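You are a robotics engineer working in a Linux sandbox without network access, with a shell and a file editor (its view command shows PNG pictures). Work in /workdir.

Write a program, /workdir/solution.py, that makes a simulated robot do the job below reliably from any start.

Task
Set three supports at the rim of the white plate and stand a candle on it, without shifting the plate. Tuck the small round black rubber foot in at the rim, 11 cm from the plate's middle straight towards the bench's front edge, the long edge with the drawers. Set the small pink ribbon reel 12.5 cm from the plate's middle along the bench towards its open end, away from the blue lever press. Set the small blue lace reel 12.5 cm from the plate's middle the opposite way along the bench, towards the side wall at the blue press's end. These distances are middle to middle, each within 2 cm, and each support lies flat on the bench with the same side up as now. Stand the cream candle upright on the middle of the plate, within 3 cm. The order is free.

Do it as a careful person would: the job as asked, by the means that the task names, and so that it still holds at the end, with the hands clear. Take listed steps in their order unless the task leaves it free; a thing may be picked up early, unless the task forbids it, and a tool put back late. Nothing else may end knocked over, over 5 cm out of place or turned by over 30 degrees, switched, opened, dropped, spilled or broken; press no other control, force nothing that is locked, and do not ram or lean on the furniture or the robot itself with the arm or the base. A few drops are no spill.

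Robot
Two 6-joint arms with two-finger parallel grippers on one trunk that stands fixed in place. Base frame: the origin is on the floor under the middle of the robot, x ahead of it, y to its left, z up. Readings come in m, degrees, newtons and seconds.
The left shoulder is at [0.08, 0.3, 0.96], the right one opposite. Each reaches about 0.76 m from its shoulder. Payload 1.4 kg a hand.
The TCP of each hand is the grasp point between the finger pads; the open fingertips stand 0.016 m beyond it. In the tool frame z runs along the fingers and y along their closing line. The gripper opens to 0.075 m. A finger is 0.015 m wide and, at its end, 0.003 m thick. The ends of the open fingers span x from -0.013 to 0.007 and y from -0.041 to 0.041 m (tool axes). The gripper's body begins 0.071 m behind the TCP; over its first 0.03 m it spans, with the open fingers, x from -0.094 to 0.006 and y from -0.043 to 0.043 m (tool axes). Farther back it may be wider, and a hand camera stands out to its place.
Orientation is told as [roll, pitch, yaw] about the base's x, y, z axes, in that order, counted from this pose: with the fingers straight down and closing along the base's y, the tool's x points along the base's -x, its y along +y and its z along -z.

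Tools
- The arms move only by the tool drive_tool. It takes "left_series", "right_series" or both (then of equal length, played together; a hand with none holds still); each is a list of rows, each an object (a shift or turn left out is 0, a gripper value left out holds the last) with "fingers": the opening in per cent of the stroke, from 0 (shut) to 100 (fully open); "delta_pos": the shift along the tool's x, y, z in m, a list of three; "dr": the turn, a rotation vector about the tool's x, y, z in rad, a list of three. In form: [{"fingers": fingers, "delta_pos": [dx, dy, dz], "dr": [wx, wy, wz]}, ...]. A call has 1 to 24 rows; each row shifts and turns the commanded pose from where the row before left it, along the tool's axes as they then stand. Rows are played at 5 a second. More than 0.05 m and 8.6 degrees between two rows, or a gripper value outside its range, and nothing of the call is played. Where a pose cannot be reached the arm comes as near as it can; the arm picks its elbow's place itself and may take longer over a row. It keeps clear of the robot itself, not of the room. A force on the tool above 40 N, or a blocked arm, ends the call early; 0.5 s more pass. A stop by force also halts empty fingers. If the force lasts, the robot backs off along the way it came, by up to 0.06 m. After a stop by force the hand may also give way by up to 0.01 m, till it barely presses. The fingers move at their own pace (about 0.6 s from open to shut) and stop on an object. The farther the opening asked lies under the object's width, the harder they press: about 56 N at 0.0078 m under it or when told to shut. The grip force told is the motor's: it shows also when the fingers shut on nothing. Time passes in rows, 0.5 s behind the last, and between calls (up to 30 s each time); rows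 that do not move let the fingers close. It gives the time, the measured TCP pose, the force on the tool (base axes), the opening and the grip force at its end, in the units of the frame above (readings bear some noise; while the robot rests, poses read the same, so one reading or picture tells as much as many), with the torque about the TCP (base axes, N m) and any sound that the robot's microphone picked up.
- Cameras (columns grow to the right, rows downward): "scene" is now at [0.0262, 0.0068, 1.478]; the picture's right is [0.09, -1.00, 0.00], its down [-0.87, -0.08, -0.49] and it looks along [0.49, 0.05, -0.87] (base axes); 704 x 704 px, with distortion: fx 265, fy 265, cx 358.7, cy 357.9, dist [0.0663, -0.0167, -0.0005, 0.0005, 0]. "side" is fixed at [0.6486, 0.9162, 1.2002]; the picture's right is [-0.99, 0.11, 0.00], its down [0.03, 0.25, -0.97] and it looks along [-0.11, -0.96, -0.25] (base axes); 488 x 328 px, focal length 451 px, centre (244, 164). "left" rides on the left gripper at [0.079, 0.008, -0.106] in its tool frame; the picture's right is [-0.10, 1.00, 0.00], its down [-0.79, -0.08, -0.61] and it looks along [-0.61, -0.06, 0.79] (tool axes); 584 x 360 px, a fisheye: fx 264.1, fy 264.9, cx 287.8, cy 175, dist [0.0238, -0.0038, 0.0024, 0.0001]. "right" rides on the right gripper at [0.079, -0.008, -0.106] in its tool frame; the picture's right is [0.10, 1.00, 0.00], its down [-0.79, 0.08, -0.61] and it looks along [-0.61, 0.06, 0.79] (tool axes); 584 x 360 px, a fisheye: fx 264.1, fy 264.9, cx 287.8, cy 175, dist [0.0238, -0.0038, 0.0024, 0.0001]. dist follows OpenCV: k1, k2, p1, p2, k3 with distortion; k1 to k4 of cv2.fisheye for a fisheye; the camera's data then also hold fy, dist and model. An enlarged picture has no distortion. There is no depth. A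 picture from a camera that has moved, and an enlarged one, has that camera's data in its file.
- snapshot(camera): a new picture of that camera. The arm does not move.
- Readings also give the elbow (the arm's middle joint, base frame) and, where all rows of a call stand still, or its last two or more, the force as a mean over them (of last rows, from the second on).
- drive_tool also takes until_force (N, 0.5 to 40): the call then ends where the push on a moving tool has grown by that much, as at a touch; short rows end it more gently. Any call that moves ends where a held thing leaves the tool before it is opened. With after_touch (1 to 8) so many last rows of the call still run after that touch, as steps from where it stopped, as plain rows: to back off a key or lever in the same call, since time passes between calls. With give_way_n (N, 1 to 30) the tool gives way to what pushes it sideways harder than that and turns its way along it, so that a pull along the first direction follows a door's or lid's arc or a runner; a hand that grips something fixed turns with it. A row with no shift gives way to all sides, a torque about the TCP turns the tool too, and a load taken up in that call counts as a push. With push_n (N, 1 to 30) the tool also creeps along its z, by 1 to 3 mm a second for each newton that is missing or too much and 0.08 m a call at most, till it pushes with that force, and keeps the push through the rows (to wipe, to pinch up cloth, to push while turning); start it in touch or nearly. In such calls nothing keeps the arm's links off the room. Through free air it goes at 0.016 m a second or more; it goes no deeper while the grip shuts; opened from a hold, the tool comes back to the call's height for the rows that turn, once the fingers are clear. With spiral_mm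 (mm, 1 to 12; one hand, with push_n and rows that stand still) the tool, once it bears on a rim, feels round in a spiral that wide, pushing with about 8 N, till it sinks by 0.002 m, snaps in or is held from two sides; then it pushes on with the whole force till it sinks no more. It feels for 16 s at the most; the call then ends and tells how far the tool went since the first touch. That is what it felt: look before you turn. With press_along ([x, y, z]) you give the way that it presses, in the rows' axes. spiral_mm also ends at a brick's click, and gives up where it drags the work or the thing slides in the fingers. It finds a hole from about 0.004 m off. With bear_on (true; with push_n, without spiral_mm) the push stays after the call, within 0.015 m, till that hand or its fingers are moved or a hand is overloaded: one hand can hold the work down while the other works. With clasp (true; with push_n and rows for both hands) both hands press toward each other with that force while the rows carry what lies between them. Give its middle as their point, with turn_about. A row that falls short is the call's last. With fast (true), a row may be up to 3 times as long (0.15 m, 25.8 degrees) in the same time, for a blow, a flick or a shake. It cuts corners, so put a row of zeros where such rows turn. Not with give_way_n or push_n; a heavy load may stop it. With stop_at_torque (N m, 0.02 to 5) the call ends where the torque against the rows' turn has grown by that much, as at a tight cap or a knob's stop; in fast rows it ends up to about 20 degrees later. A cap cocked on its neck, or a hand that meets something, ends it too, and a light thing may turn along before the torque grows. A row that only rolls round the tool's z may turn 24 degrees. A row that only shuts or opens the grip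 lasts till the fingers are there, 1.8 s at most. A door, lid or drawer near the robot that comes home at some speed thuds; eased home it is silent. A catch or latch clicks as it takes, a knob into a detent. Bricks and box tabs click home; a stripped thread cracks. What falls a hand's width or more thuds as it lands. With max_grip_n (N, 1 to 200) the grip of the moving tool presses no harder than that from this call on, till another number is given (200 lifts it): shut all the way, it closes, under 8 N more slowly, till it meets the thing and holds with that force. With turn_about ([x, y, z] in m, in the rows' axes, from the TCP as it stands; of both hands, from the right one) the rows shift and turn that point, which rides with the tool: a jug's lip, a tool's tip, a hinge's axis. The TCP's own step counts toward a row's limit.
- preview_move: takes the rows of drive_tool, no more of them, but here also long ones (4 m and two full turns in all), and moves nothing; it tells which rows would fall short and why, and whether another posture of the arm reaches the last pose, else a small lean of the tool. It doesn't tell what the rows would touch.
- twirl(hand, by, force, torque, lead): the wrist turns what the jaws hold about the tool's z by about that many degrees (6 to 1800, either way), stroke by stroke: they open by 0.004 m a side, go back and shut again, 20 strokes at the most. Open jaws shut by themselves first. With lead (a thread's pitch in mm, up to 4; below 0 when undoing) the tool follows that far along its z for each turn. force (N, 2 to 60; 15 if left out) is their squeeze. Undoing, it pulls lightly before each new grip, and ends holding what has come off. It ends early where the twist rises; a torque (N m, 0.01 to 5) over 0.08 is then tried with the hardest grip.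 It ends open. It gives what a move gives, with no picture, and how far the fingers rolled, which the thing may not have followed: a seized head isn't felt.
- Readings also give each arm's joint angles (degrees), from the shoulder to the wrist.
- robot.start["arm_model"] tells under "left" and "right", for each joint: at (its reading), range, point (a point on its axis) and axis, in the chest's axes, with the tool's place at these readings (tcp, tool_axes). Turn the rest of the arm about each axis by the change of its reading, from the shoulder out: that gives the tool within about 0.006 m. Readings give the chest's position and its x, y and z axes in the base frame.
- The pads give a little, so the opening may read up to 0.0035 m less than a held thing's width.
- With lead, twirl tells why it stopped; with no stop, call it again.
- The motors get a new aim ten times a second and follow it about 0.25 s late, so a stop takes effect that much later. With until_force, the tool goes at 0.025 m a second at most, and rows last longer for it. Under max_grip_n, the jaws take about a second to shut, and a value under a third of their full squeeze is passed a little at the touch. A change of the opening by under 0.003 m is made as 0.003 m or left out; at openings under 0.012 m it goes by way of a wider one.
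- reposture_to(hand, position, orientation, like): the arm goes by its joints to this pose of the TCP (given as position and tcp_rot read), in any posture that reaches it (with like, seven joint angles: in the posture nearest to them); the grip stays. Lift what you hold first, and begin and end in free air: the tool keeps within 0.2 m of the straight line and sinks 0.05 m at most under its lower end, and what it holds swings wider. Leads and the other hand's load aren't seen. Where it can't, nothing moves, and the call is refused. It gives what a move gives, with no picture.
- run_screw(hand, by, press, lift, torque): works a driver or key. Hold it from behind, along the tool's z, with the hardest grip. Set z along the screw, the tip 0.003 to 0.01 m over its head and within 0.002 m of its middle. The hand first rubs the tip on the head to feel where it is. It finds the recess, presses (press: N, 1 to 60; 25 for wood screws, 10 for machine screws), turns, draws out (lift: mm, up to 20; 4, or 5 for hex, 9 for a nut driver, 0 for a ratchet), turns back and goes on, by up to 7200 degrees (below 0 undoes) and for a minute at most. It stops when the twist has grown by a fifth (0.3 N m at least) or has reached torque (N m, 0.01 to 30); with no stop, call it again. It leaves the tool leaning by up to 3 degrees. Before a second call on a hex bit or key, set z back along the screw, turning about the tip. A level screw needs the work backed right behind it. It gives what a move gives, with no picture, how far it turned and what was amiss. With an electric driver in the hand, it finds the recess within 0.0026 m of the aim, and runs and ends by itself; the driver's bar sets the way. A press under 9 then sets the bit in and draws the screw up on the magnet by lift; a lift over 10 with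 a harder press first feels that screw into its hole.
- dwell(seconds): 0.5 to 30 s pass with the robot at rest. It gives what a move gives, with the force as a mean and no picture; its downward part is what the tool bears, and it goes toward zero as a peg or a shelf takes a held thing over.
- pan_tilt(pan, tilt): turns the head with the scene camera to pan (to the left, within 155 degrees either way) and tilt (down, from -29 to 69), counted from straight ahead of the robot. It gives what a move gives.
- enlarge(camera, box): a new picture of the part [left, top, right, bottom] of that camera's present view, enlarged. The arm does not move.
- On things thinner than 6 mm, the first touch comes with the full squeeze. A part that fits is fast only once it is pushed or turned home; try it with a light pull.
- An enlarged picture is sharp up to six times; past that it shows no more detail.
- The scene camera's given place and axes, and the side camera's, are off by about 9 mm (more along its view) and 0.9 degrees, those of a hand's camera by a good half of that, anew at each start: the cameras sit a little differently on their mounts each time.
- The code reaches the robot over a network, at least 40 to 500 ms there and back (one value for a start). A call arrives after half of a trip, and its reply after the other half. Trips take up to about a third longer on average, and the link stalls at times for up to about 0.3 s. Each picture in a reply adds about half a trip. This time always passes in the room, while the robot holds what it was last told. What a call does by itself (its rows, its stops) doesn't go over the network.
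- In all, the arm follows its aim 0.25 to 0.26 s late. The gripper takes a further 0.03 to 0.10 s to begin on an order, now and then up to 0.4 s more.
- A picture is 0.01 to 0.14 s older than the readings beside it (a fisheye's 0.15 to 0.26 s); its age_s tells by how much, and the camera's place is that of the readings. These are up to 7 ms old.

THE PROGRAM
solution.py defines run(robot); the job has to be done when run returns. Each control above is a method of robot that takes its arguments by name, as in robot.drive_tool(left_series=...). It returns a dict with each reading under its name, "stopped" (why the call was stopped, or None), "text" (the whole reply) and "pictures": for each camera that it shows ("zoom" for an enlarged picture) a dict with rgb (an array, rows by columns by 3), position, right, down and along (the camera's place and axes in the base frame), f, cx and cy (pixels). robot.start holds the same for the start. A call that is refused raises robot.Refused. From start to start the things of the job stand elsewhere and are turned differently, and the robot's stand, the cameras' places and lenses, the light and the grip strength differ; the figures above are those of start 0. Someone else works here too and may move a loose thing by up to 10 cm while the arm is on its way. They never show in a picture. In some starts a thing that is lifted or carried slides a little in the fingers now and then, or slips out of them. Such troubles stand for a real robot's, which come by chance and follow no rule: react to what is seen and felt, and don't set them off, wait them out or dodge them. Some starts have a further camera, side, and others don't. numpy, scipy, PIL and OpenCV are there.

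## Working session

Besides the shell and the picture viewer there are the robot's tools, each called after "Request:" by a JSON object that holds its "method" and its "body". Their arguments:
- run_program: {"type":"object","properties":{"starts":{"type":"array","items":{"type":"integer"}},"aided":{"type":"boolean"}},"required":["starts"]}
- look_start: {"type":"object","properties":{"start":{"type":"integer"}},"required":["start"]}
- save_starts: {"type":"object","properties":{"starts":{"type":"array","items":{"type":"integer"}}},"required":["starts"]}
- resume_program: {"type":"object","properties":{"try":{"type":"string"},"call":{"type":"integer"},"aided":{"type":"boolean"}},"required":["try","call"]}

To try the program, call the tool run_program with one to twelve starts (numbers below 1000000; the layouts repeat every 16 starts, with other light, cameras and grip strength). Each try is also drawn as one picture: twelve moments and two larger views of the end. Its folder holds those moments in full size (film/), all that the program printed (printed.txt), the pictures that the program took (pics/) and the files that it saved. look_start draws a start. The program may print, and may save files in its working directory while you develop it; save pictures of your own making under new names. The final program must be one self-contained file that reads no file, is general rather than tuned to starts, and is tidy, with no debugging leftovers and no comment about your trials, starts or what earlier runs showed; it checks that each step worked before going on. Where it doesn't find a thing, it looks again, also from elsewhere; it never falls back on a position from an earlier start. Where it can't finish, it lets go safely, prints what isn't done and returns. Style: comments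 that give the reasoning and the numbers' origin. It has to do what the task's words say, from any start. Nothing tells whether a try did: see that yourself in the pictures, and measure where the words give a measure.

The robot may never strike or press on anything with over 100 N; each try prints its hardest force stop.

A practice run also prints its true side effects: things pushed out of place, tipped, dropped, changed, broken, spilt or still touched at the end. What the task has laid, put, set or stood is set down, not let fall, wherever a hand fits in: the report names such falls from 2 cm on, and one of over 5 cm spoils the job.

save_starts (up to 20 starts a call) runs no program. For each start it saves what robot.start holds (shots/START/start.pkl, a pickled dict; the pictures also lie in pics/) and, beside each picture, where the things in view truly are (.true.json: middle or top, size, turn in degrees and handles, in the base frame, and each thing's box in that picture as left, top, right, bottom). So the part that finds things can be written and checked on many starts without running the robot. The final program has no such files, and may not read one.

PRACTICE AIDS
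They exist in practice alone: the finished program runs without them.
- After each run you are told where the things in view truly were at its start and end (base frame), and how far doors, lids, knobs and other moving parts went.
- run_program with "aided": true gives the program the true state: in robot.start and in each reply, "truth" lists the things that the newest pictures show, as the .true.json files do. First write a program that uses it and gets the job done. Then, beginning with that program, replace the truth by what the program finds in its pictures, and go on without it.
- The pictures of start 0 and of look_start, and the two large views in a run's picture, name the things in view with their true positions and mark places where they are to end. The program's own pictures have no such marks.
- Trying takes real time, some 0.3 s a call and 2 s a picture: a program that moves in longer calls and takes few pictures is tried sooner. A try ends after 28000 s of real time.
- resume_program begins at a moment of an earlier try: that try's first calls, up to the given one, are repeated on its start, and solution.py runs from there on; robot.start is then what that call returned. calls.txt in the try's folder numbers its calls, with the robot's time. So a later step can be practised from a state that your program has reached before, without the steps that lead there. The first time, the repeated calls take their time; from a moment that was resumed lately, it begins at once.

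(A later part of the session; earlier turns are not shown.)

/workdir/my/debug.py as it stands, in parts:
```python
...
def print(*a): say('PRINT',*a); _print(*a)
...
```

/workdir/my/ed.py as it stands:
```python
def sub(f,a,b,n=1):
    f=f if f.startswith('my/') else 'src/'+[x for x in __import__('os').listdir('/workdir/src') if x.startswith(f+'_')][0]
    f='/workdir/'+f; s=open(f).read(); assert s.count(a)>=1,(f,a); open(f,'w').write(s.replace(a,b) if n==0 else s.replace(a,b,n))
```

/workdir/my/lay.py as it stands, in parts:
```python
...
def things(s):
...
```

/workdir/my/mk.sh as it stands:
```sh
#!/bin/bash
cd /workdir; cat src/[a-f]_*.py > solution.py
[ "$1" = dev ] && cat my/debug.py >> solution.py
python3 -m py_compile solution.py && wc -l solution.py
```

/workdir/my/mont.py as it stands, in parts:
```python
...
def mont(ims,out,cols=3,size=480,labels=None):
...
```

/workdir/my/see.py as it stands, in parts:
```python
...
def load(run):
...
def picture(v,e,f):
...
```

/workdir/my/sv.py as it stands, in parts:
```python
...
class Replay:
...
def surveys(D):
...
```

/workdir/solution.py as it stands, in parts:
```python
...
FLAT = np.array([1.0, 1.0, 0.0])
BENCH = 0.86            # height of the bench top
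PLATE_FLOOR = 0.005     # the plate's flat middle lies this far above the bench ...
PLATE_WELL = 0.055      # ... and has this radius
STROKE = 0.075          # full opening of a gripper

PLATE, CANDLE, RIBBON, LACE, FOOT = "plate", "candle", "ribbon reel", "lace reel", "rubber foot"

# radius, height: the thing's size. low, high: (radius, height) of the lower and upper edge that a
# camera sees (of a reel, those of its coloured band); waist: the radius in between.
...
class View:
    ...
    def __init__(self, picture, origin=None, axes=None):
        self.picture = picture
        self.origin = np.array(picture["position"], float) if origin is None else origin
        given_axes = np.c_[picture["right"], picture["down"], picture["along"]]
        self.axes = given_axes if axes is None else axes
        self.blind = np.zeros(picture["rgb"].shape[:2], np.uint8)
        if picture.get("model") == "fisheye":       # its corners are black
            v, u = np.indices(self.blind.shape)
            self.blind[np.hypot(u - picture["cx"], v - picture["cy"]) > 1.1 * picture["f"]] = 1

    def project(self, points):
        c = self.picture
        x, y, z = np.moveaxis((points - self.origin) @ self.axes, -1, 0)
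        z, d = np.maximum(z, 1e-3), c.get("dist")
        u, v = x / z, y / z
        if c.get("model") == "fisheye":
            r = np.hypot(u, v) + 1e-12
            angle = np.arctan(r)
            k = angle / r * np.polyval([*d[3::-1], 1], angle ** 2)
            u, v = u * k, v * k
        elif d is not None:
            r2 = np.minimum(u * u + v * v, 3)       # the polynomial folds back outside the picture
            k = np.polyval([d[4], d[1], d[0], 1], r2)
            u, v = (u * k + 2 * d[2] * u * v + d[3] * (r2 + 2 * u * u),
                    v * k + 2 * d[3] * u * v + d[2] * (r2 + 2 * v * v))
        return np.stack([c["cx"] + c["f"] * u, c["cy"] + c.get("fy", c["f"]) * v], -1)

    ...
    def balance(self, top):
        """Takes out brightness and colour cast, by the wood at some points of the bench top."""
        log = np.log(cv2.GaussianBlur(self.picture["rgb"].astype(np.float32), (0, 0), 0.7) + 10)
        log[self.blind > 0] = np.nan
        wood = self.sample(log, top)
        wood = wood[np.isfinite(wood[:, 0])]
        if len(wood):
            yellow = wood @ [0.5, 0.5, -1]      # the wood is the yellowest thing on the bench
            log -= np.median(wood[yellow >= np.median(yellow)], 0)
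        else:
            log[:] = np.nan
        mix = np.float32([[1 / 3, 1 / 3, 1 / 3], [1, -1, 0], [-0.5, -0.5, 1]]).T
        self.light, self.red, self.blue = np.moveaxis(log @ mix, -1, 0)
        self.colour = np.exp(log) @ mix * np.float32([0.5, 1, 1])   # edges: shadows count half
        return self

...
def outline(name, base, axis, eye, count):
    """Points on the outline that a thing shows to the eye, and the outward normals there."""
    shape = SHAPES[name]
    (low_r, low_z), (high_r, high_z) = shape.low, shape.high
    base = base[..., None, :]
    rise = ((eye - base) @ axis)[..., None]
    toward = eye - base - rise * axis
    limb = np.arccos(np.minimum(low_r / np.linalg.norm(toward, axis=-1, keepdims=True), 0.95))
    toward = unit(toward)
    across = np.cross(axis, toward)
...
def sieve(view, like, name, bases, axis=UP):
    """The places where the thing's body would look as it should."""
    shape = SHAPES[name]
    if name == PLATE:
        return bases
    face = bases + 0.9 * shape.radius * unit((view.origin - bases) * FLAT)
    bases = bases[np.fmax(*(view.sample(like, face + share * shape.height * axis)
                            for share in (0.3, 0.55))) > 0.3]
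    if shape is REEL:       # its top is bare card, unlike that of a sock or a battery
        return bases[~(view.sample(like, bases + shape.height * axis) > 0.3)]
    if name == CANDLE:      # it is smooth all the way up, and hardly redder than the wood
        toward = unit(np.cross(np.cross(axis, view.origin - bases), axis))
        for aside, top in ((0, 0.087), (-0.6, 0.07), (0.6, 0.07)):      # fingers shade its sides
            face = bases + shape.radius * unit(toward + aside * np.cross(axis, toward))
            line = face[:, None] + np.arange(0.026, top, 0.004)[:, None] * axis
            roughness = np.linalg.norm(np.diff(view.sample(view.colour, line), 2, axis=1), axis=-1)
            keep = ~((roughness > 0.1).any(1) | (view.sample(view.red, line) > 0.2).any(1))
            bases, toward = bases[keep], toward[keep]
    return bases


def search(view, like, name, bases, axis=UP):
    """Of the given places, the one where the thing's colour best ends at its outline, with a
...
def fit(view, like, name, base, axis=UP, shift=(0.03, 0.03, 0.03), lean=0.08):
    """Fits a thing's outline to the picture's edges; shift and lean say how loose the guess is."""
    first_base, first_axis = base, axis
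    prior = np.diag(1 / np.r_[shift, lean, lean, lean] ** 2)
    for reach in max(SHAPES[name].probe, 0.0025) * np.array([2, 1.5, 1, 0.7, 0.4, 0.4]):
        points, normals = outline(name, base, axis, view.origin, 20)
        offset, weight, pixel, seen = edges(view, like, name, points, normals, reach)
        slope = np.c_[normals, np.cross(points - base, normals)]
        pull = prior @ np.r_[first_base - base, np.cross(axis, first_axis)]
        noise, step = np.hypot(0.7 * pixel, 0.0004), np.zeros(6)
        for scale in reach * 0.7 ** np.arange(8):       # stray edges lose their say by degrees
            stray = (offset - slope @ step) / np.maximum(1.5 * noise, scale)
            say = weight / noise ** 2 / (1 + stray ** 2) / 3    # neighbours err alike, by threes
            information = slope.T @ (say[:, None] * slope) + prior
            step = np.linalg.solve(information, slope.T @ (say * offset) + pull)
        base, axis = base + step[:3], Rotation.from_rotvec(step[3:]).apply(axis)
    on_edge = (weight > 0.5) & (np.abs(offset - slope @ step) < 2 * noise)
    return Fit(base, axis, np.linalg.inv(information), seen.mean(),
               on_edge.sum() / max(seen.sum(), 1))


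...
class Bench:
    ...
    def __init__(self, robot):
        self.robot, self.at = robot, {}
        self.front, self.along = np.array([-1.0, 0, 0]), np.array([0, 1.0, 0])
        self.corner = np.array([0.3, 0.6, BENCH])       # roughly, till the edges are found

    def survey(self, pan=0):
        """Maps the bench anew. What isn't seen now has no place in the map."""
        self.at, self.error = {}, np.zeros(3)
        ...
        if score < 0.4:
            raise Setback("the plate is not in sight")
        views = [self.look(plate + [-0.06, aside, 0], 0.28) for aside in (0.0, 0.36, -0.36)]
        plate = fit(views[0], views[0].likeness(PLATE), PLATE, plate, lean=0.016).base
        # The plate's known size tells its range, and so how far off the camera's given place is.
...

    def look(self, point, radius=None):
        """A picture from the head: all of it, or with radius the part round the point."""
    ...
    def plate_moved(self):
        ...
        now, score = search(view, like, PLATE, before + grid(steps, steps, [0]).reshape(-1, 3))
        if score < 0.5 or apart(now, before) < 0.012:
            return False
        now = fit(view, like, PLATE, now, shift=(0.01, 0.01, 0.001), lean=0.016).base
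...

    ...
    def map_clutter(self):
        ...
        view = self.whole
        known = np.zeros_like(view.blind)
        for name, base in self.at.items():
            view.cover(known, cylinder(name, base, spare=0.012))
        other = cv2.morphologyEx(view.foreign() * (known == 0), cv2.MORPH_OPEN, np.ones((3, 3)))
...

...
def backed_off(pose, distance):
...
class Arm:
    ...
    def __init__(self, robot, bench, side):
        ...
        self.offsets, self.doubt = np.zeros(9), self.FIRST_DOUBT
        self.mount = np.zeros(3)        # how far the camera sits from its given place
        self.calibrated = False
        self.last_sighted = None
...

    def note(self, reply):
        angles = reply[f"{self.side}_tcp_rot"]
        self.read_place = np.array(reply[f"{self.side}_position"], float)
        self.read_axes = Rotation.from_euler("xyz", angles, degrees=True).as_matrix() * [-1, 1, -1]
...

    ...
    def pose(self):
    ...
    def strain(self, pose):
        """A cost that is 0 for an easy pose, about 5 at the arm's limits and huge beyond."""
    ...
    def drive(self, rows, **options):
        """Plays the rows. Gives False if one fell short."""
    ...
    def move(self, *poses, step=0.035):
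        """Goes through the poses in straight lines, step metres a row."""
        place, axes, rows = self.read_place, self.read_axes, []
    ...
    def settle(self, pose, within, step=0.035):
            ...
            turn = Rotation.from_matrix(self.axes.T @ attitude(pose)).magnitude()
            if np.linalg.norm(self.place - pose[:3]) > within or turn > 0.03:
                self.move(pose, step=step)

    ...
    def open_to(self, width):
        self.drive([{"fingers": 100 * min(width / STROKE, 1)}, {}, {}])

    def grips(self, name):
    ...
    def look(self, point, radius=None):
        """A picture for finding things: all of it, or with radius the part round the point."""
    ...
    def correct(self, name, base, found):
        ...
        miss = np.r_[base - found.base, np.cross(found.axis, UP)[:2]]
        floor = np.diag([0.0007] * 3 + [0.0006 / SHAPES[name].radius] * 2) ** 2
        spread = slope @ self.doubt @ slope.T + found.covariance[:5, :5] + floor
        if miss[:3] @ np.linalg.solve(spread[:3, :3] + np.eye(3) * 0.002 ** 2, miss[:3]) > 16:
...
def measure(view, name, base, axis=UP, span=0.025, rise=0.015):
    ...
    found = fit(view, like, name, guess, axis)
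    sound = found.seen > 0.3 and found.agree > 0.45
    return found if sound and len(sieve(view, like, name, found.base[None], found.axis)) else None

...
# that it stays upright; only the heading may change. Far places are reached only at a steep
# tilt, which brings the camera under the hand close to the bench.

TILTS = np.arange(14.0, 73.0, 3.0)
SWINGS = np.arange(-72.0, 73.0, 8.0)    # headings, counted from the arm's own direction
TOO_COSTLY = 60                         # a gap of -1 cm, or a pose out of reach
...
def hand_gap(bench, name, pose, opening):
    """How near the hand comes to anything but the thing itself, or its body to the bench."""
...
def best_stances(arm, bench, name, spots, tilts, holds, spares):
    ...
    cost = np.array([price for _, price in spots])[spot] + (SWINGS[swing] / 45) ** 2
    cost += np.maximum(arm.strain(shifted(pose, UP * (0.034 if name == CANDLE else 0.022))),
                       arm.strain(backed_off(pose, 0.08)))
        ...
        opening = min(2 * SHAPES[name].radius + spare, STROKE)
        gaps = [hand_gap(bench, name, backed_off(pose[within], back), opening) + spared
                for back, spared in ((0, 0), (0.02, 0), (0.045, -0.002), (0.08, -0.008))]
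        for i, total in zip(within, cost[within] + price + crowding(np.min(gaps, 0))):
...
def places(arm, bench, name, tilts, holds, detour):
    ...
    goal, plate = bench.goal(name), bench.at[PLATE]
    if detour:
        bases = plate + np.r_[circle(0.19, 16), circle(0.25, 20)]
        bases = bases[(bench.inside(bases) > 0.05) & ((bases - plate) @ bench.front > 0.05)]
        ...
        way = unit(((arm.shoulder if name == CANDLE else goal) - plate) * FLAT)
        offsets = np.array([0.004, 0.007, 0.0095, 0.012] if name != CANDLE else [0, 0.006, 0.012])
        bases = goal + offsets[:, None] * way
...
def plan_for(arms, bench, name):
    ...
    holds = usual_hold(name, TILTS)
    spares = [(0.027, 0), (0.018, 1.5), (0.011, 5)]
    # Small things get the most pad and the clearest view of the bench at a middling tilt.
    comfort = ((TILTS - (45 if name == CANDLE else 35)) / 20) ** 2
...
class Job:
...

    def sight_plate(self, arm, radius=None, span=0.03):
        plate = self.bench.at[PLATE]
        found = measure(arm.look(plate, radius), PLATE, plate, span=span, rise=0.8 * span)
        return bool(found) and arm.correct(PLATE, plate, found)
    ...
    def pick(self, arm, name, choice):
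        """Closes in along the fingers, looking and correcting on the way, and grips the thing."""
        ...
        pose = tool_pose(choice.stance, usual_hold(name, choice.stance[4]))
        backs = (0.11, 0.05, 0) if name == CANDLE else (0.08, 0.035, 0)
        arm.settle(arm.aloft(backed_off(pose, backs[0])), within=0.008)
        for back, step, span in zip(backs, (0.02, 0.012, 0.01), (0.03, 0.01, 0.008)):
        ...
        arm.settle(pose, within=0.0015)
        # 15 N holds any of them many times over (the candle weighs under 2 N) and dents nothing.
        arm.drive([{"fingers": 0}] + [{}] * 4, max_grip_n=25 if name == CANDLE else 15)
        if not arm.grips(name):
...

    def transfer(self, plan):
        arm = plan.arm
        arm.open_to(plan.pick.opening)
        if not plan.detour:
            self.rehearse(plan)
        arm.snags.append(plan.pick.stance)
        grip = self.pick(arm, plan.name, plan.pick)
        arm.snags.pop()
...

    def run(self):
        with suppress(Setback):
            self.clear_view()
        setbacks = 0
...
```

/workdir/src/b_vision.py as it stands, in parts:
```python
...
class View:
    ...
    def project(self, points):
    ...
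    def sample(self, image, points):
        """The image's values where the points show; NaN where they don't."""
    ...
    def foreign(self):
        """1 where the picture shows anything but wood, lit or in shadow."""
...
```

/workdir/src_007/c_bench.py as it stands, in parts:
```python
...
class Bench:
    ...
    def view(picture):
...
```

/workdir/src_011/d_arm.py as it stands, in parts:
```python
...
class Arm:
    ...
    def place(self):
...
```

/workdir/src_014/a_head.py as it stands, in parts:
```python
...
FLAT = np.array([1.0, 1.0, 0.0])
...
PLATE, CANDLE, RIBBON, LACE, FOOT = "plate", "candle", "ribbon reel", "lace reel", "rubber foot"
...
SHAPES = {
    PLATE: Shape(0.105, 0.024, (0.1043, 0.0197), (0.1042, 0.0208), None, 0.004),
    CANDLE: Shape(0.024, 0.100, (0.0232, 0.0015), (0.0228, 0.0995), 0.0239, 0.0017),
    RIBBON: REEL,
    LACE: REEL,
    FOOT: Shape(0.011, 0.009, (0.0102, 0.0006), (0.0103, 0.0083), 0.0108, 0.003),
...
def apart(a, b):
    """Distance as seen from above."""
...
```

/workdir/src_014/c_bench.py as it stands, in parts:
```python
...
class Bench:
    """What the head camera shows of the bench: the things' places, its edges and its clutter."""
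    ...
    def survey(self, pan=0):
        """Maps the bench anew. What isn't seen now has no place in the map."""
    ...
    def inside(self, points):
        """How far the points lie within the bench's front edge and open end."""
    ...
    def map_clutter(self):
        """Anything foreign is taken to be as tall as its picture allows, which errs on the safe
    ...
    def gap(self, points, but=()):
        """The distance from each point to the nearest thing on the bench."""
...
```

View /workdir/my/m.png

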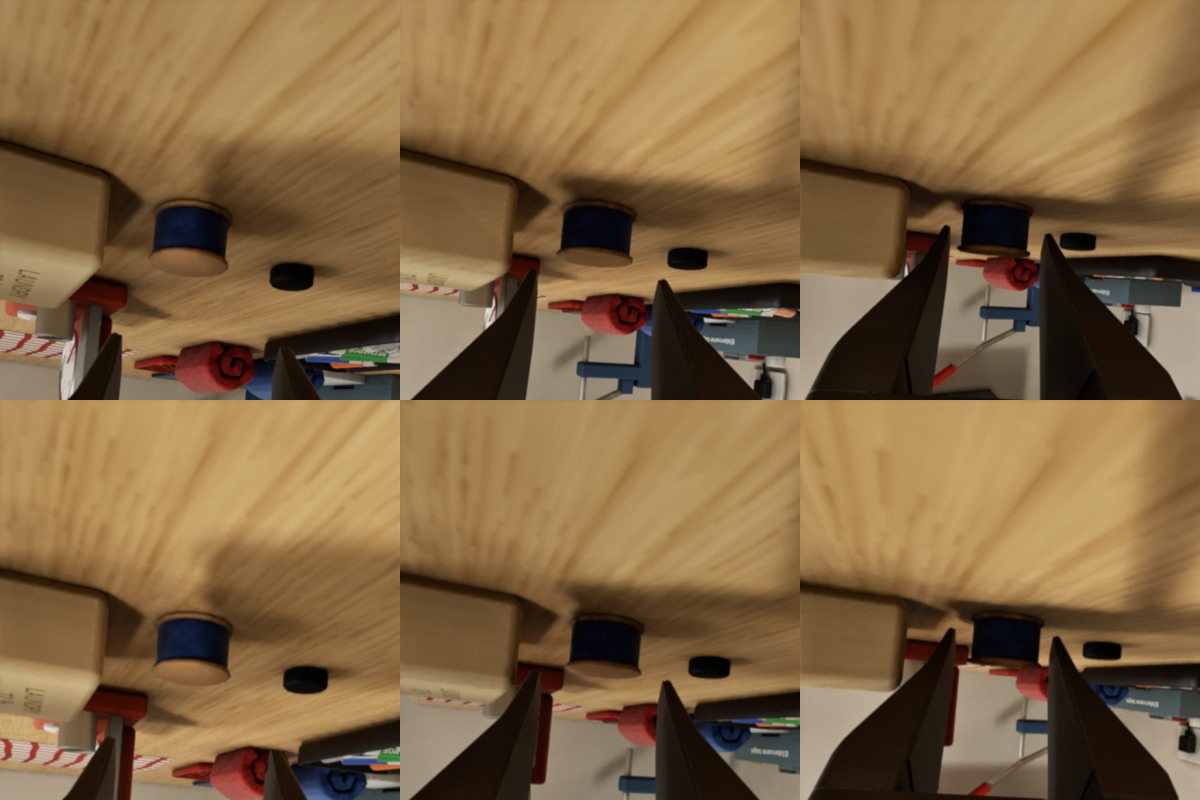

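```bash
cd /workdir && cat > my/t16.py <<'E'
import sys; sys.path.insert(0,'/workdir/my')
from sv import *
from lay import things
ims=[];lab=[]
for run in sys.argv[1:]:
    D=load(run); S=list(surveys(D)); n,k,log=S[0]; T=things(int(run.split('start')[1])%16)
    b=Bench(Replay(log)); b.survey(); sh=(b.at[PLATE]-T[PLATE]['centre'])*FLAT; v=b.whole; c=np.array(T['laundry soap bar']['centre'])
    u,w=v.project(c+sh).astype(int); im=v.picture['rgb'][:,:,::-1]; K=4
    crop=cv2.resize(im[w-40:w+40,u-40:u+40],None,fx=K,fy=K,interpolation=cv2.INTER_CUBIC); m=cv2.resize(v.foreign()[w-40:w+40,u-40:u+40],None,fx=K,fy=K,interpolation=cv2.INTER_NEAREST)
    cs,_=cv2.findContours(m.astype(np.uint8),cv2.RETR_LIST,cv2.CHAIN_APPROX_NONE); cv2.drawContours(crop,cs,-1,(0,0,255),1); ims.append(crop); lab.append(run[4:])
    top=c+sh+[[x,y,.013] for x in(-.0275,.0275) for y in(.0425,-.0425)]
    print(run,'gap at top corners',(b.gap(top)*1000).round(),'light,red,blue',[round(float(a[w,u]),2) for a in(v.light,v.red,v.blue)])
mont(ims,'/workdir/my/m.png',4,320,lab)
E
python3 my/t16.py 017_start46 015_start30 017_start40 017_start42 017_start44 017_start52 015_start37 015_start39
```

```text
017_start46 gap at top corners [13.  6. 17. -3.] light,red,blue [0.08, -0.07, 0.17]
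015_start30 gap at top corners [17.  9. 18.  1.] light,red,blue [0.05, -0.06, 0.15]
017_start40 gap at top corners [12. 10. 17. -2.] light,red,blue [0.09, -0.05, 0.17]
017_start42 gap at top corners [12.  4. 17.  3.] light,red,blue [0.11, -0.06, 0.17]
017_start44 gap at top corners [14. 13. 18.  4.] light,red,blue [0.05, -0.05, 0.15]
017_start52 gap at top corners [ 7. 15. 13.  8.] light,red,blue [-0.13, -0.0, 0.07]
015_start37 gap at top corners [10.  3. 19.  9.] light,red,blue [0.07, -0.06, 0.17]
015_start39 gap at top corners [19.  5. 24.  2.] light,red,blue [0.14, -0.07, 0.21]
```

View /workdir/my/m.png

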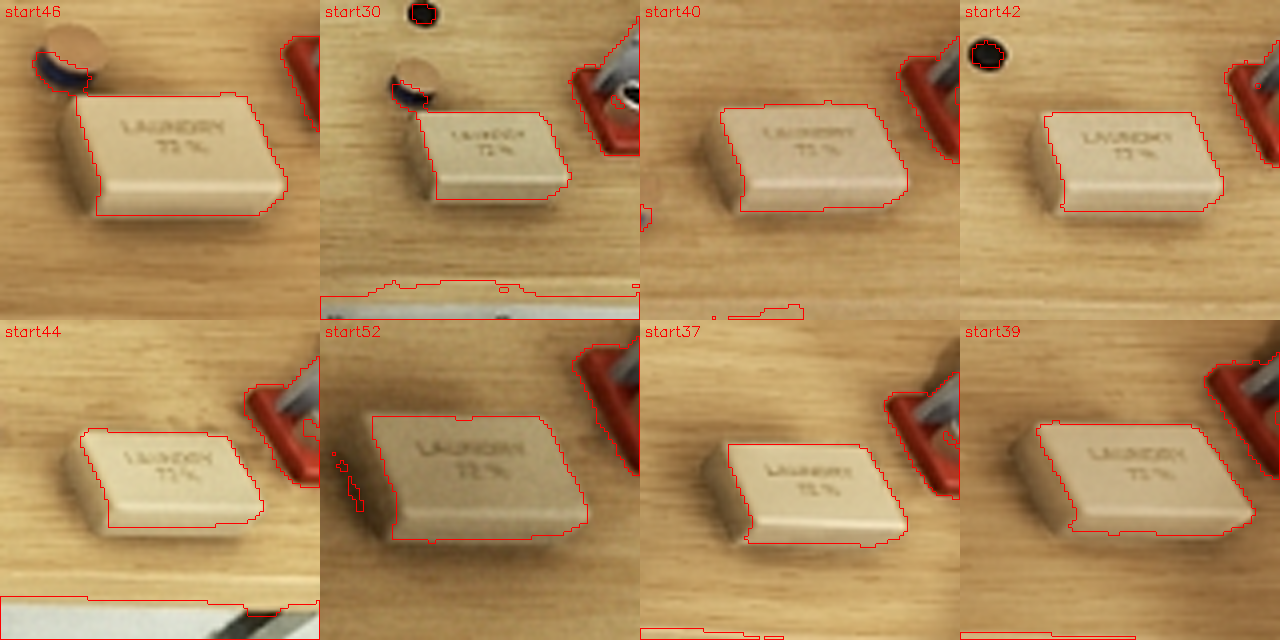

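```bash
cd /workdir && cp src/c_bench.py /tmp/c_old.py && PYTHONPATH=my python3 - <<'E'
from ed import sub
sub('c','''        full = view.sample(other, cells) > 0.5
''','''        full = view.sample(other, cells) > 0.5
        # The soap's shaded sides look like wood, so a pale patch may be a top 3 cm (5 cells) up.
        pale = cv2.morphologyEx(other * (np.abs(view.blue - 0.15) < 0.15), cv2.MORPH_OPEN,
                                np.ones((9, 9)))
        full[..., :5] |= view.sample(pale, cells[..., 5:6, :]) > 0.5
''')
sub('f','''        if abs(tilt - grip.tilt) > 5:       # a smaller lean rights itself on being set down''','''        if abs(tilt - grip.tilt) > 9:       # a third of the lean at which it would topple''')
E
cat > my/t17.py <<'E'
import sys,glob; sys.path.insert(0,'/workdir/my')
from sv import *
import see
from lay import things
from multiprocessing import Pool
G=dict(see.__dict__); exec(open('/tmp/c_old.py').read(),G)
def one(run):
    D=load(run); S=list(surveys(D)); T=things(int(run.split('start')[1])%16); out=[]
    for n,k,log in (S[0],S[-1]):
        b=Bench(Replay(log)); b.survey(); new=b.clutter; sh=(b.at[PLATE]-T[PLATE]['centre'])*FLAT; c=np.array(T['laundry soap bar']['centre'])
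        g=(b.gap(c+sh+[[x,y,.013] for x in(-.0275,.0275) for y in(.0425,-.0425)],but=list(SHAPES))*1000).round()
        G['Bench'].map_clutter(b); d=(new<0)&(b.clutter>0); l,m=ndimage.label(d.any(2),np.ones((3,3))); o=[]
        for i in range(1,m+1):
            ij=np.argwhere(l==i); p=b.CORNER+b.CELL*np.r_[ij.mean(0),0]
            if apart(p,c+sh)>.075 and p[0]<.75 and p[1]>-.62: o.append(f"{((p-sh)[:2]*1000).round()}n{len(ij)}h{d[l==i].any(0).nonzero()[0].max()*6}in{b.inside(p)*1000:.0f}")
        out.append(f"{g} {' '.join(o)}")
    return run[4:]+' '+' | '.join(out)
for s in Pool().map(one,sorted(r.split('/')[-1] for r in glob.glob('/workdir/runs/01[357]_*') if glob.glob(r+'/log.pkl'))): print(s[:220])
E
OMP_NUM_THREADS=1 python3 my/t17.py
```

```text
start16 [-2.  3.  4. -3.]  | [-2.  3.  4. -3.] 
start17 [-1.  7.  6. -0.]  | [-1.  8.  6.  2.] 
start18 [-1.  8.  7.  3.]  | [-3.  4. 10.  2.] 
start19 [-1.  5.  5. -3.]  | [-1.  5.  5. -3.] 
start20 [-3. 13. -3.  8.]  | [-3. 14.  2.  8.] 
start21 [-3.  5.  7.  7.]  | [-3.  4.  6.  6.] 
start22 [-1.  4.  8. -3.]  | [-1.  4.  8. -3.] 
start24 [-3.  5.  6.  9.]  | [-3.  5.  8.  7.] 
start25 [-1.  6.  7. -1.]  | [ 0.  4.  7. -2.] 
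start26 [-3.  5. 10.  8.]  | [-3.  5.  9.  8.] 
start27 [-3.  9.  6.  8.] [435. 304.]n15h66in158 | [-3.  9.  6.  8.] 
start28 [-2.  7.  6. -3.]  | [-2.  7.  7. -3.] 
start30 [ 1.  5. 15.  1.]  | [ 7. -0. 15. -1.] 
start31 [ 3.  5.  8. -3.]  | [ 4.  5. 10. -3.] 
start32 [-3.  6.  7. -0.]  | [-3.  6.  9. -0.] 
start33 [-2.  5.  5.  5.]  | [-3.  5.  5.  5.] 
start34 [-0.  5.  8. -3.]  | [-1.  6.  7. -3.] 
start35 [-3.  7.  4.  5.]  | [-3.  7.  4.  5.] 
start37 [-2.  3. 14.  9.]  | [-2.  3. 14.  9.] 
start39 [-2.  3.  7.  2.]  | [-2.  5.  7.  2.] 
start40 [-1.  5.  5. -2.]  | [-3.  8.  5. -2.] 
start41 [-3.  4.  8.  3.]  | [-3.  4.  8.  3.] 
start42 [-2.  3.  6.  3.]  | [-2.  4.  6.  3.] 
start44 [-3.  8.  7.  4.]  | [-3.  4.  6.  4.] 
start46 [-2.  4. 14. -3.]  | [ 4. -3. 14.  1.] 
start48 [-3.  7.  6.  1.]  | [-3.  7.  6.  1.] 
start50 [-3.  5.  5.  4.]  | [-3.  2.  7.  3.] 
start51 [-3.  5.  9.  4.]  | [-3.  5.  5.  3.] 
start52 [-3. 13.  3.  8.]  | [-3. 12.  3.  6.] 
```

```bash
cd /workdir && PYTHONPATH=my python3 - <<'E'
from ed import sub
# ---- head
sub('a','''BENCH = 0.86            # height of the bench top
''','''STROKE = 0.075          # full opening of a gripper

# The measured sizes of the bench and the things, in metres like all lengths here.
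BENCH = 0.86            # height of the bench top
''')
sub('a','''PLATE_WELL = 0.055      # ... and has this radius
STROKE = 0.075          # full opening of a gripper
''','''PLATE_WELL = 0.055      # ... and has this radius
''')
# ---- vision
sub('b','''        self.blind = np.zeros(picture["rgb"].shape[:2], np.uint8)
''','''        self.light = self.red = self.blue = self.colour = None      # set by balance
        self.blind = np.zeros(picture["rgb"].shape[:2], np.uint8)
''')
sub('b','''    def project(self, points):
''','''    def project(self, points):
        """The pixels at which the points show, by OpenCV's lens models."""
''')
sub('b','''        """Takes out brightness and colour cast, by the wood at some points of the bench top."""''',
'''        """Takes out brightness and colour cast, by the wood at some points of the bench top.
        light, red and blue are logarithms of ratios, so that shade hardly alters red and blue."""''')
sub('b','''    """Points on the outline that a thing shows to the eye, and the outward normals there."""''',
'''    """Points on the outline that a thing shows to the eye, and the outward normals there. The
    arcs and sides stop short of the corners, where two edges blur into each other."""''')
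sub('b','''    """The places where the thing's body would look as it should."""''',
'''    """The places where the thing's body would look as it should: a quick test before search."""''')
sub('b','''    for reach in max(SHAPES[name].probe, 0.0025) * np.array([2, 1.5, 1, 0.7, 0.4, 0.4]):
''','''    # Coarse to fine; at the end an edge is good to 0.7 px, and the shape's model to 0.4 mm.
    for reach in max(SHAPES[name].probe, 0.0025) * np.array([2, 1.5, 1, 0.7, 0.4, 0.4]):
''')
# ---- bench
sub('c','''        self.robot, self.at = robot, {}
''','''        self.robot = robot
        self.at = {}                # the middle of each thing's base
        self.error = np.zeros(3)    # of the head camera's given place
        self.whole = self.clutter = None
''')
sub('c','''        views = [self.look(plate + [-0.06, aside, 0], 0.28) for aside in (0.0, 0.36, -0.36)]
''','''        # Three enlargements cover what the hands reach; the foot is 8 px wide in the whole picture.
        views = [self.look(plate + [-0.06, aside, 0], 0.28) for aside in (0.0, 0.36, -0.36)]
''')
sub('c','''        if score < 0.5 or apart(now, before) < 0.012:
''','''        if score < 0.5 or apart(now, before) < 0.012:       # hidden, or within two search steps
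''')
sub('c','''        known = np.zeros_like(view.blind)
        for name, base in self.at.items():
''','''        known = np.zeros_like(view.blind)
        for name, base in self.at.items():      # with their blur and the shadow at their foot
''')
# ---- arm
sub('d','''        self.mount = np.zeros(3)        # how far the camera sits from its given place
''','''        self.lens = self.lens_place = self.lens_axes = None     # the camera as given, in tool axes
        self.mount = np.zeros(3)        # how far it truly sits from there
''')
sub('d','''    def note(self, reply):
''','''    def note(self, reply):
        """Takes in the readings of a reply."""
''')
sub('d','''        """Goes through the poses in straight lines, step metres a row."""''',
'''        """Goes through the poses in straight lines, step metres a row. The turn of a row stays
        under 0.13 rad, since drive_tool allows 0.15."""''')
sub('d','''            if np.linalg.norm(self.place - pose[:3]) > within or turn > 0.03:
''','''            if np.linalg.norm(self.place - pose[:3]) > within or turn > np.radians(1.7):
''')
sub('d','''        self.drive([{"fingers": 100 * min(width / STROKE, 1)}, {}, {}])
''','''        self.drive([{"fingers": 100 * min(width / STROKE, 1)}, {}, {}])     # takes 0.6 s at most
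''')
sub('d','''        floor = np.diag([0.0007] * 3 + [0.0006 / SHAPES[name].radius] * 2) ** 2
''','''        # However sharp the picture, the shapes' models are good to only 0.6 or 0.7 mm.
        floor = np.diag([0.0007] * 3 + [0.0006 / SHAPES[name].radius] * 2) ** 2
''')
sub('d','''    sound = found.seen > 0.3 and found.agree > 0.45
''','''    sound = found.seen > 0.3 and found.agree > 0.45     # the fingers may hide much of it
''')
# ---- planning
sub('e','''TILTS = np.arange(14.0, 73.0, 3.0)
''','''# Costs are on one scale: 0 is easy, 5 is tight and 20 a risk.

TILTS = np.arange(14.0, 73.0, 3.0)
''')
sub('e','''close to the bench.

# Costs''','''close to the bench.
# Costs''')
sub('e','''[0.004, 0.007, 0.0095, 0.012] if name''','''[0.004, 0.007, 0.009, 0.011] if name''')
sub('e','''    cost += np.maximum(arm.strain(shifted''','''    # The arm must also reach the carrying height over the spot, and the start of the approach.
    cost += np.maximum(arm.strain(shifted''')
sub('e','''        gaps = [hand_gap(bench, name, backed_off(pose[within], back), opening) + spared
                for back, spared in''','''        # All along the approach; farther out the arm is not yet corrected and needs more room.
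        gaps = [hand_gap(bench, name, backed_off(pose[within], back), opening) - doubt
                for back, doubt in''')
sub('e','''((0, 0), (0.02, 0), (0.045, -0.002), (0.08, -0.008))]''','''((0, 0), (0.02, 0), (0.045, 0.002), (0.08, 0.008))]''')
sub('e','''    if detour:
        bases = plate''','''    if detour:      # in front of the plate, with 5 cm of room all round
        bases = plate''')
sub('e','''    spares = [(0.027, 0), (0.018, 1.5), (0.011, 5)]
''','''    spares = [(0.027, 0), (0.018, 1.5), (0.011, 5)]     # the stroke leaves the candle 27 mm
''')
# ---- job
sub('f','''    def sight_plate(self, arm, radius=None, span=0.03):
''','''    def sight_plate(self, arm, radius=None, span=0.03):
        """Corrects the arm by the plate, and tells whether that worked."""
''')
sub('f','''        backs = (0.11, 0.05, 0) if name == CANDLE else (0.08, 0.035, 0)
''','''        # Each look leaves less error, so the next step is slower and its search narrower.
        backs = (0.11, 0.05, 0) if name == CANDLE else (0.08, 0.035, 0)
''')
sub('f','''        # 15 N holds any of them many times over (the candle weighs under 2 N) and dents nothing.
''','''        # Such a grip holds each many times over (the candle weighs under 2 N) and dents nothing.
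''')
sub('f','''    def transfer(self, plan):
''','''    def transfer(self, plan):
        """Moves one thing; the next survey shows whether it ended in its place."""
''')
sub('f','''        arm.snags.append(plan.pick.stance)
''','''        arm.snags.append(plan.pick.stance)      # stays on the list if the pick fails
''')
sub('f','''    def run(self):
''','''    def run(self):
        """Looks, moves one thing and looks again. A setback costs only its round."""
''')
E
my/mk.sh; awk 'length>100{print FILENAME": "FNR": "length}' src/*.py; python3 -m pyflakes solution.py 2>&1 | head; grep -n -i -E 'start|trial|run[s ]|debug|test' solution.py | cut -c1-140; sed -n '/^# -* planning/,$p' solution.py
```

```text
1181 solution.py
python3.13: No module named pyflakes
225:    """The places where the thing's body would look as it should: a quick test before search."""
573:        self.note(robot.start)
592:        those of the arm model in robot.start. The second to fourth joints bend in one upright
700:        start = self.place
702:            if self.place[2] < start[2] + height:
703:                self.nudge(start, 0.006)
879:    # The arm must also reach the carrying height over the spot, and the start of the approach.
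945:def plan_route(arm, bench, grip, start, end):
946:    """Stances that carry the thing from start to just over end: as low as clears what is in the
951:    sideways = np.cross(UP, unit(end[:3] - start[:3]))
956:        first, last = (np.r_[stance[:2], BENCH + height, stance[3:]] for stance in (start, end))
987:        """The hands start down among the things: straight up, then in, and only then aside."""
1079:                start = np.r_[arm.place + arm.axes @ grip.hold, arm.pose[3], grip.tilt]
1080:                for stance in plan_route(arm, bench, grip, start, end.stance):
# ------------------------------------------------------------------------------------ planning
# A stance is a pose whose place is that of the thing's base instead of the TCP. The hold leads
# from the TCP to that base, in tool axes. A thing is set down at the tilt it was picked up at, so
# that it stays upright; only the heading may change. Far places are reached only at a steep
# tilt, which brings the camera under the hand close to the bench.
# Costs are on one scale: 0 is easy, 5 is tight and 20 a risk.

TILTS = np.arange(14.0, 73.0, 3.0)
SWINGS = np.arange(-72.0, 73.0, 8.0)    # headings, counted from the arm's own direction
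TOO_COSTLY = 60                         # a gap of -1 cm, or a pose out of reach

Grip = namedtuple("Grip", "name hold tilt")
Choice = namedtuple("Choice", "cost stance opening")
Plan = namedtuple("Plan", "cost arm name pick end detour")


def usual_hold(name, tilt):
    """Where to grip. At the steepest tilts that is higher up, to keep the camera off the bench."""
    angle = np.radians(tilt)[..., None]
    down = np.sin(angle) * [1, 0, 0] + np.cos(angle) * [0, 0, 1]
    if name == CANDLE:      # above its middle, so that it hangs
        return [-0.003, 0, 0.002] + down * np.interp(tilt, [55, 70], [0.072, 0.085])[..., None]
    # The pads' ends straddle the thing's middle, with their lowest corner just off the bench.
    corner = 0.006 * (np.sin(angle) + np.cos(angle))
    off_bench = 0.001 if name == FOOT else np.interp(tilt, [47, 53], [0.003, 0.009])[..., None]
    return [0.001, 0, 0.010] + down * (corner + off_bench)


def tool_pose(stance, hold):
    return shifted(stance, -(attitude(stance) @ hold[..., None])[..., 0])


def crowding(gap):
    """The cost of a gap: 1 cm is ample for the corrected arm, 4 mm is tight, less is a risk."""
    return (np.maximum(0.010 - gap, 0) / 0.003) ** 2 + (np.maximum(0.025 - gap, 0) / 0.02) ** 2


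def hand_gap(bench, name, pose, opening):
    """How near the hand comes to anything but the thing itself, or its body to the bench."""
    balls, body = hand(opening)
    points = pose[..., None, :3] + balls[:, :3] @ np.swapaxes(attitude(pose), -1, -2)
    gap = bench.gap(points, but=[name])
    gap[..., :body] = np.minimum(gap[..., :body], points[..., :body, 2] - BENCH)
    return np.min(gap - balls[:, 3], -1)


def best_stances(arm, bench, name, spots, tilts, holds, spares):
    """For each tilt, the cheapest way to have the hand round the thing at one of the spots.
    spots and spares (of the opening, over the thing's width) are lists of (value, cost)."""
    bases = np.array([base for base, _ in spots])
    index = grid(np.arange(len(tilts)), np.arange(len(bases)), np.arange(len(SWINGS)))
    tilt, spot, swing = index.reshape(-1, 3).T
    stance = np.c_[bases[spot], arm.bearing(bases)[spot] + SWINGS[swing], tilts[tilt]]
    pose = tool_pose(stance, holds[tilt])
    cost = np.array([price for _, price in spots])[spot] + (SWINGS[swing] / 45) ** 2
    # The arm must also reach the carrying height over the spot, and the start of the approach.
    cost += np.maximum(arm.strain(shifted(pose, UP * (0.034 if name == CANDLE else 0.022))),
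                       arm.strain(backed_off(pose, 0.08)))
    for snag in arm.snags:      # what failed once is tried from another side, or later
        cost += 6 * (apart(stance, snag) < 0.02) * ramp(-np.abs(stance[:, 3] - snag[3]), -45, -10)
    best = [Choice(np.inf, None, None)] * len(tilts)
    within = np.nonzero(cost < TOO_COSTLY)[0]
    for spare, price in spares if len(within) else ():
        opening = min(2 * SHAPES[name].radius + spare, STROKE)
        # All along the approach; farther out the arm is not yet corrected and needs more room.
        gaps = [hand_gap(bench, name, backed_off(pose[within], back), opening) - doubt
                for back, doubt in ((0, 0), (0.02, 0), (0.045, 0.002), (0.08, 0.008))]
        for i, total in zip(within, cost[within] + price + crowding(np.min(gaps, 0))):
            if total < best[tilt[i]].cost:
                best[tilt[i]] = Choice(total, stance[i], opening)
    return best


def places(arm, bench, name, tilts, holds, detour):
    """For each tilt, the best way to set the thing down at its goal or, as a detour, on free
    bench near that, from where it can be taken anew."""
    goal, plate = bench.goal(name), bench.at[PLATE]
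    if detour:      # in front of the plate, with 5 cm of room all round
        bases = plate + np.r_[circle(0.19, 16), circle(0.25, 20)]
        bases = bases[(bench.inside(bases) > 0.05) & ((bases - plate) @ bench.front > 0.05)]
        costs = 20 * apart(bases, goal) + crowding(bench.gap(bases, but=[name]) - 0.05)
    else:
        # Part of the tolerance may be spent on room for the fingers beside the rim, or on reach.
        # The reels get at least 4 mm, since at the goal itself they all but touch the rim.
        way = unit(((arm.shoulder if name == CANDLE else goal) - plate) * FLAT)
        offsets = np.array([0.004, 0.007, 0.009, 0.011] if name != CANDLE else [0, 0.006, 0.012])
        bases = goal + offsets[:, None] * way
        free = bench.gap(bases, but=[name, PLATE]) - SHAPES[name].radius
        costs = (offsets / 0.0045) ** 2 + crowding(free)
    spares = [(0.027, 0), (0.016, 2)] if name == CANDLE else [(0.016, 0), (0.007, 1)]
    return best_stances(arm, bench, name, list(zip(bases, costs)), tilts, holds, spares)


def plan_for(arms, bench, name):
    """The cheapest way to move a thing to its goal, or towards it."""
    holds = usual_hold(name, TILTS)
    spares = [(0.027, 0), (0.018, 1.5), (0.011, 5)]     # the stroke leaves the candle 27 mm
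    # Small things get the most pad and the clearest view of the bench at a middling tilt.
    comfort = ((TILTS - (45 if name == CANDLE else 35)) / 20) ** 2
    picks = {arm: best_stances(arm, bench, name, [(bench.at[name], 0)], TILTS, holds, spares)
             for arm in arms}
    ends = {(arm, detour): places(arm, bench, name, TILTS, holds, detour)
            for arm in arms for detour in (False, True)}
    # A detour also costs a second move, from the free bench to the goal.
    second_move = 8 + min(stop.cost + end.cost + extra for arm in arms for stop, end, extra
                          in zip(ends[arm, True], ends[arm, False], comfort))
    plans = [Plan(pick.cost + end.cost + extra, arm, name, pick, end, detour)
             for (arm, detour), choices in ends.items() for pick, end, extra
             in zip(picks[arm], choices, comfort + (second_move if detour else 0))]
    return min(plans, key=lambda plan: plan.cost)


def place_for(arm, bench, grip, detour):
    """Where to set down what the hand holds: as planned or, failing that, on a detour."""
    for elsewhere in (detour, True):
        end = places(arm, bench, grip.name, np.r_[grip.tilt], grip.hold[None], elsewhere)[0]
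        if end.cost < TOO_COSTLY:
            return end
    raise Setback(f"there is no room to set the {grip.name} down")


def plan_route(arm, bench, grip, start, end):
    """Stances that carry the thing from start to just over end: as low as clears what is in the
    way, so that little happens if it slips, and round that if need be."""
    name, hold, plate = grip.name, grip.hold, bench.at[PLATE]
    if name != CANDLE:      # come down a little wide of the rim
        end = shifted(end, 0.012 * unit((end[:3] - plate) * FLAT))
    sideways = np.cross(UP, unit(end[:3] - start[:3]))
    body = cylinder(name, np.zeros(3))[::2]
    share = np.linspace(0, 1, 16)[:, None]
    routes = []
    for height in (0.02, 0.03, 0.04, 0.05, 0.07, 0.1, 0.125):
        first, last = (np.r_[stance[:2], BENCH + height, stance[3:]] for stance in (start, end))
        for aside in (0, 0.04, -0.04, 0.08, -0.08, 0.14, -0.14):
            via = shifted((first + last) / 2, aside * sideways)
            path = np.r_[first + share * (via - first), via + share * (last - via)]
            pose, length = tool_pose(path, hold), 2 * apart(first, via)
            gap = np.minimum(hand_gap(bench, name, pose, 2 * SHAPES[name].radius),
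                             bench.gap(path[:, None, :3] + body, but=[name]).min(1))
            # On the move the hand trails by some 4 mm, and a fall of over 5 cm spoils the job.
            cost = (np.mean(crowding(gap - 0.004)) * (length + 0.1) / 0.04
                    + height / 0.015 + (max(height - 0.04, 0) / 0.008) ** 2
                    + length / 0.03 + arm.strain(pose).max()
                    + 50 * np.mean(bench.inside(path[:, :3]) < 0.02))
            routes.append((cost, first, via, last))
    _, first, via, last = min(routes, key=lambda route: route[0])
    # A pause for a look every 10 cm or less, but none over the rim, where nothing could stand.
    count = int(apart(first, via) / 0.1) + 2
    onward = np.linspace(via, last, count)[1:-1]
    clear = apart(onward, plate) > SHAPES[PLATE].radius + SHAPES[name].radius
    return [*np.linspace(first, via, count), *onward[clear], last]


# ------------------------------------------------------------------------------------- the job

class Job:
    ROUNDS = 16     # four do it if all goes well

    def __init__(self, robot):
        self.robot, self.bench = robot, Bench(robot)
        self.arms = [Arm(robot, self.bench, side) for side in ("left", "right")]

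    def clear_view(self):
        """The hands start down among the things: straight up, then in, and only then aside."""
        for arm in self.arms:
            up = shifted(arm.pose, UP * max(1.0 - arm.place[2], 0))     # an upright hand's limit
            arm.move(up, step=0.025)
            arm.move(np.r_[up[0] - 0.05, up[1], 1.04, up[3], 20], arm.parked)

    def sight_plate(self, arm, radius=None, span=0.03):
        """Corrects the arm by the plate, and tells whether that worked."""
        plate = self.bench.at[PLATE]
        found = measure(arm.look(plate, radius), PLATE, plate, span=span, rise=0.8 * span)
        return bool(found) and arm.correct(PLATE, plate, found)

    def calibrate(self, arm, aside):
        """Holds the hand high, facing the plate, to see its fingertips and how it truly lies."""
        plate = self.bench.at[PLATE]
        out = min(0.4, apart(plate, arm.shoulder) - 0.2) * unit((plate - arm.shoulder) * FLAT)
        arm.calibrate(np.r_[(arm.shoulder + out)[:2], 1.02, arm.bearing(plate) + aside, 22])
        if not self.sight_plate(arm, radius=0.17, span=0.06):
            raise Setback(f"the {arm.side} hand did not see the plate")
        arm.calibrated = True
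        arm.park()

    def scout(self, arm):
        """Looks down on the bench with a hand's camera, for what the head did not find."""
        for heading in (-45, 0, 45):
            ahead = attitude(np.array([0, 0, 0, heading, 90]))[:, 2]
            arm.move(np.r_[(arm.shoulder + 0.33 * ahead)[:2], 1.03, heading, 20])
            view = arm.look(arm.place + 0.1 * ahead)
            for name in GOALS:
                if name not in self.bench.at:
                    self.bench.find(name, [view])
        arm.park()
        self.bench.map_clutter()

    def rehearse(self, plan):
        """Measures the arm against the plate with the empty hand held over the place. Later the
        hand is too low, and too full, to see the plate well."""
        pose = tool_pose(plan.end.stance, usual_hold(plan.name, plan.end.stance[4]))
        pose = backed_off(pose, 0.11 if plan.name == CANDLE else 0.05)
        pose[4] = min(pose[4], 44)      # tilted any more, the camera would look over the plate
        plan.arm.move(plan.arm.aloft(pose))
        self.sight_plate(plan.arm)

    def pick(self, arm, name, choice):
        """Closes in along the fingers, looking and correcting on the way, and grips the thing."""
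        base = self.bench.at[name]
        pose = tool_pose(choice.stance, usual_hold(name, choice.stance[4]))
        # Each look leaves less error, so the next step is slower and its search narrower.
        backs = (0.11, 0.05, 0) if name == CANDLE else (0.08, 0.035, 0)
        arm.settle(arm.aloft(backed_off(pose, backs[0])), within=0.008)
        for back, step, span in zip(backs, (0.02, 0.012, 0.01), (0.03, 0.01, 0.008)):
            arm.settle(backed_off(pose, back), within=0.0015 + 0.03 * back, step=step)
            view = arm.look(base, None if name == CANDLE else 0.07)
            found = measure(view, name, base, span=span, rise=0.7 * span)
            if not (found and arm.correct(name, base, found)):
                raise Setback(f"the {name} is not where it was")
        arm.settle(pose, within=0.0015)
        # Such a grip holds each many times over (the candle weighs under 2 N) and dents nothing.
        arm.drive([{"fingers": 0}] + [{}] * 4, max_grip_n=25 if name == CANDLE else 15)
        if not arm.grips(name):
            raise Setback(f"the fingers missed the {name}")
        hold = (base - arm.place) @ arm.axes * [1, 0, 1]    # closing has centred it
        return Grip(name, hold, arm.pose[4])

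    @staticmethod
    def inspect(arm, grip):
        """The grip as it is now. Only the long candle can slide or swing far enough to matter."""
        if not arm.grips(grip.name):
            raise Setback(f"the {grip.name} slipped out")
        if grip.name != CANDLE:
            return grip
        base, upright = arm.place + arm.axes @ grip.hold, attitude(np.r_[0, 0, 0, 0, grip.tilt])[2]
        view, axis = arm.look(base), arm.axes @ upright
        found = fit(view, view.likeness(CANDLE), CANDLE, base, axis)
        if found.agree < 0.9:       # only then search, since the hand's shadow can mimic its top
            found = measure(view, CANDLE, base, axis, span=0.012, rise=0.025)
        if not found or abs((found.base - arm.place) @ arm.axes[:, 1]) > 0.004:
            return grip     # not between the pads, so a false find
        hold, axis = (found.base - arm.place) @ arm.axes, found.axis @ arm.axes
        tilt = np.degrees(np.arctan2(-axis[0], -axis[2]))
        if abs(tilt - grip.tilt) > 9:       # a third of the lean at which it would topple
            return Grip(CANDLE, hold, tilt)
        return grip._replace(hold=hold) if np.linalg.norm(hold - grip.hold) > 0.004 else grip

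    def carry(self, plan, grip):
        """Carries the thing to just over its place, planning anew if it slides or the plate is
        moved. If there is no way on, it goes back to where it came from."""
        arm, bench, trail = plan.arm, self.bench, []
        try:
            arm.lift(0.008)
            for _ in range(10):
                end = place_for(arm, bench, grip, plan.detour)
                start = np.r_[arm.place + arm.axes @ grip.hold, arm.pose[3], grip.tilt]
                for stance in plan_route(arm, bench, grip, start, end.stance):
                    arm.settle(tool_pose(stance, grip.hold), within=0.004, step=0.015)
                    trail.append(stance)
                    before, grip = grip, self.inspect(arm, grip)
                    if bench.plate_moved() or grip is not before:
                        break
                else:
                    return end, grip
        except Setback as setback:
            if not arm.grips(grip.name):
                raise
            print(f"Setback: {setback}; putting the {grip.name} back.")
        back = [np.r_[stance[:4], grip.tilt] for stance in [*trail[::-1], plan.pick.stance]]
        for stance in back[:-1]:
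            arm.move(tool_pose(stance, grip.hold), step=0.015)
        return plan.pick._replace(stance=back[-1]), grip

    @staticmethod
    def set_down(arm, end, grip):
        """Lowers the thing till it stands, lets go and backs away along the fingers."""
        pose = tool_pose(end.stance, grip.hold)
        arm.settle(shifted(pose, 0.008 * UP), within=0.002, step=0.008)
        arm.touch_down(pose[:3])
        arm.open_to(end.opening)
        arm.lift(0.005)
        arm.move(backed_off(shifted(pose, 0.005 * UP), 0.08), step=0.015)

    def transfer(self, plan):
        """Moves one thing; the next survey shows whether it ended in its place."""
        arm = plan.arm
        arm.open_to(plan.pick.opening)
        if not plan.detour:
            self.rehearse(plan)
        arm.snags.append(plan.pick.stance)      # stays on the list if the pick fails
        grip = self.pick(arm, plan.name, plan.pick)
        arm.snags.pop()
        self.set_down(arm, *self.carry(plan, grip))
        arm.park()

    def get_clear(self):
        """Brings the hands out, each as well as it can, with less trust in their estimates."""
        for arm in self.arms:
            arm.loosen(0.4)     # turning the head also shifts the map, by some 5 mm
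            if apart(arm.place, arm.parked) > 0.05:
                with suppress(Setback):
                    arm.open_to(arm.width + 0.012)
                    arm.lift(0.005)
                    arm.move(backed_off(arm.pose, 0.06), step=0.015)
                with suppress(Setback):
                    arm.move(arm.aloft(arm.pose))
                with suppress(Setback):
                    arm.move(arm.parked)

    def undone(self):
        """The things not seen within their tolerance, less 4 mm for the map's own error."""
        bench = self.bench
        return [name for name, (_, tolerance) in GOALS.items() if name not in bench.at
                or apart(bench.at[name], bench.goal(name)) > tolerance - 0.004]

    def next_plan(self):
        """The first plan that is easy, else the least hard, since each move may make room."""
        plans = []
        for name in self.undone():
            if name in self.bench.at:
                plans.append(plan_for(self.arms, self.bench, name))
                if plans[-1].cost < 20:
                    break
        plan = min(plans, key=lambda plan: plan.cost, default=None)
        if plan is None or plan.cost > 2 * TOO_COSTLY:
            raise Setback(f"no way found to move the {' or the '.join(self.undone())}")
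        return plan

    def run(self):
        """Looks, moves one thing and looks again. A setback costs only its round."""
        with suppress(Setback):
            self.clear_view()
        setbacks = 0
        for rounds_left in range(self.ROUNDS, -1, -1):
            aside = (0, 12, -12)[setbacks % 3]      # after a setback, look from another angle
            try:
                self.bench.survey(aside)
                if not self.undone() or not rounds_left:
                    break
                for arm in self.arms:
                    if not arm.calibrated:
                        self.calibrate(arm, aside)
                for arm in self.arms:
                    if len(self.bench.at) < len(SHAPES):
                        self.scout(arm)
                if not self.undone():
                    break
                self.transfer(self.next_plan())
            except (Setback, self.robot.Refused) as setback:
                print(f"Setback: {setback}.")
                setbacks += 1
                self.get_clear()
        for name in self.undone():
            print(f"Not done: the {name} is not seen in its place.")


def run(robot):
    Job(robot).run()
```

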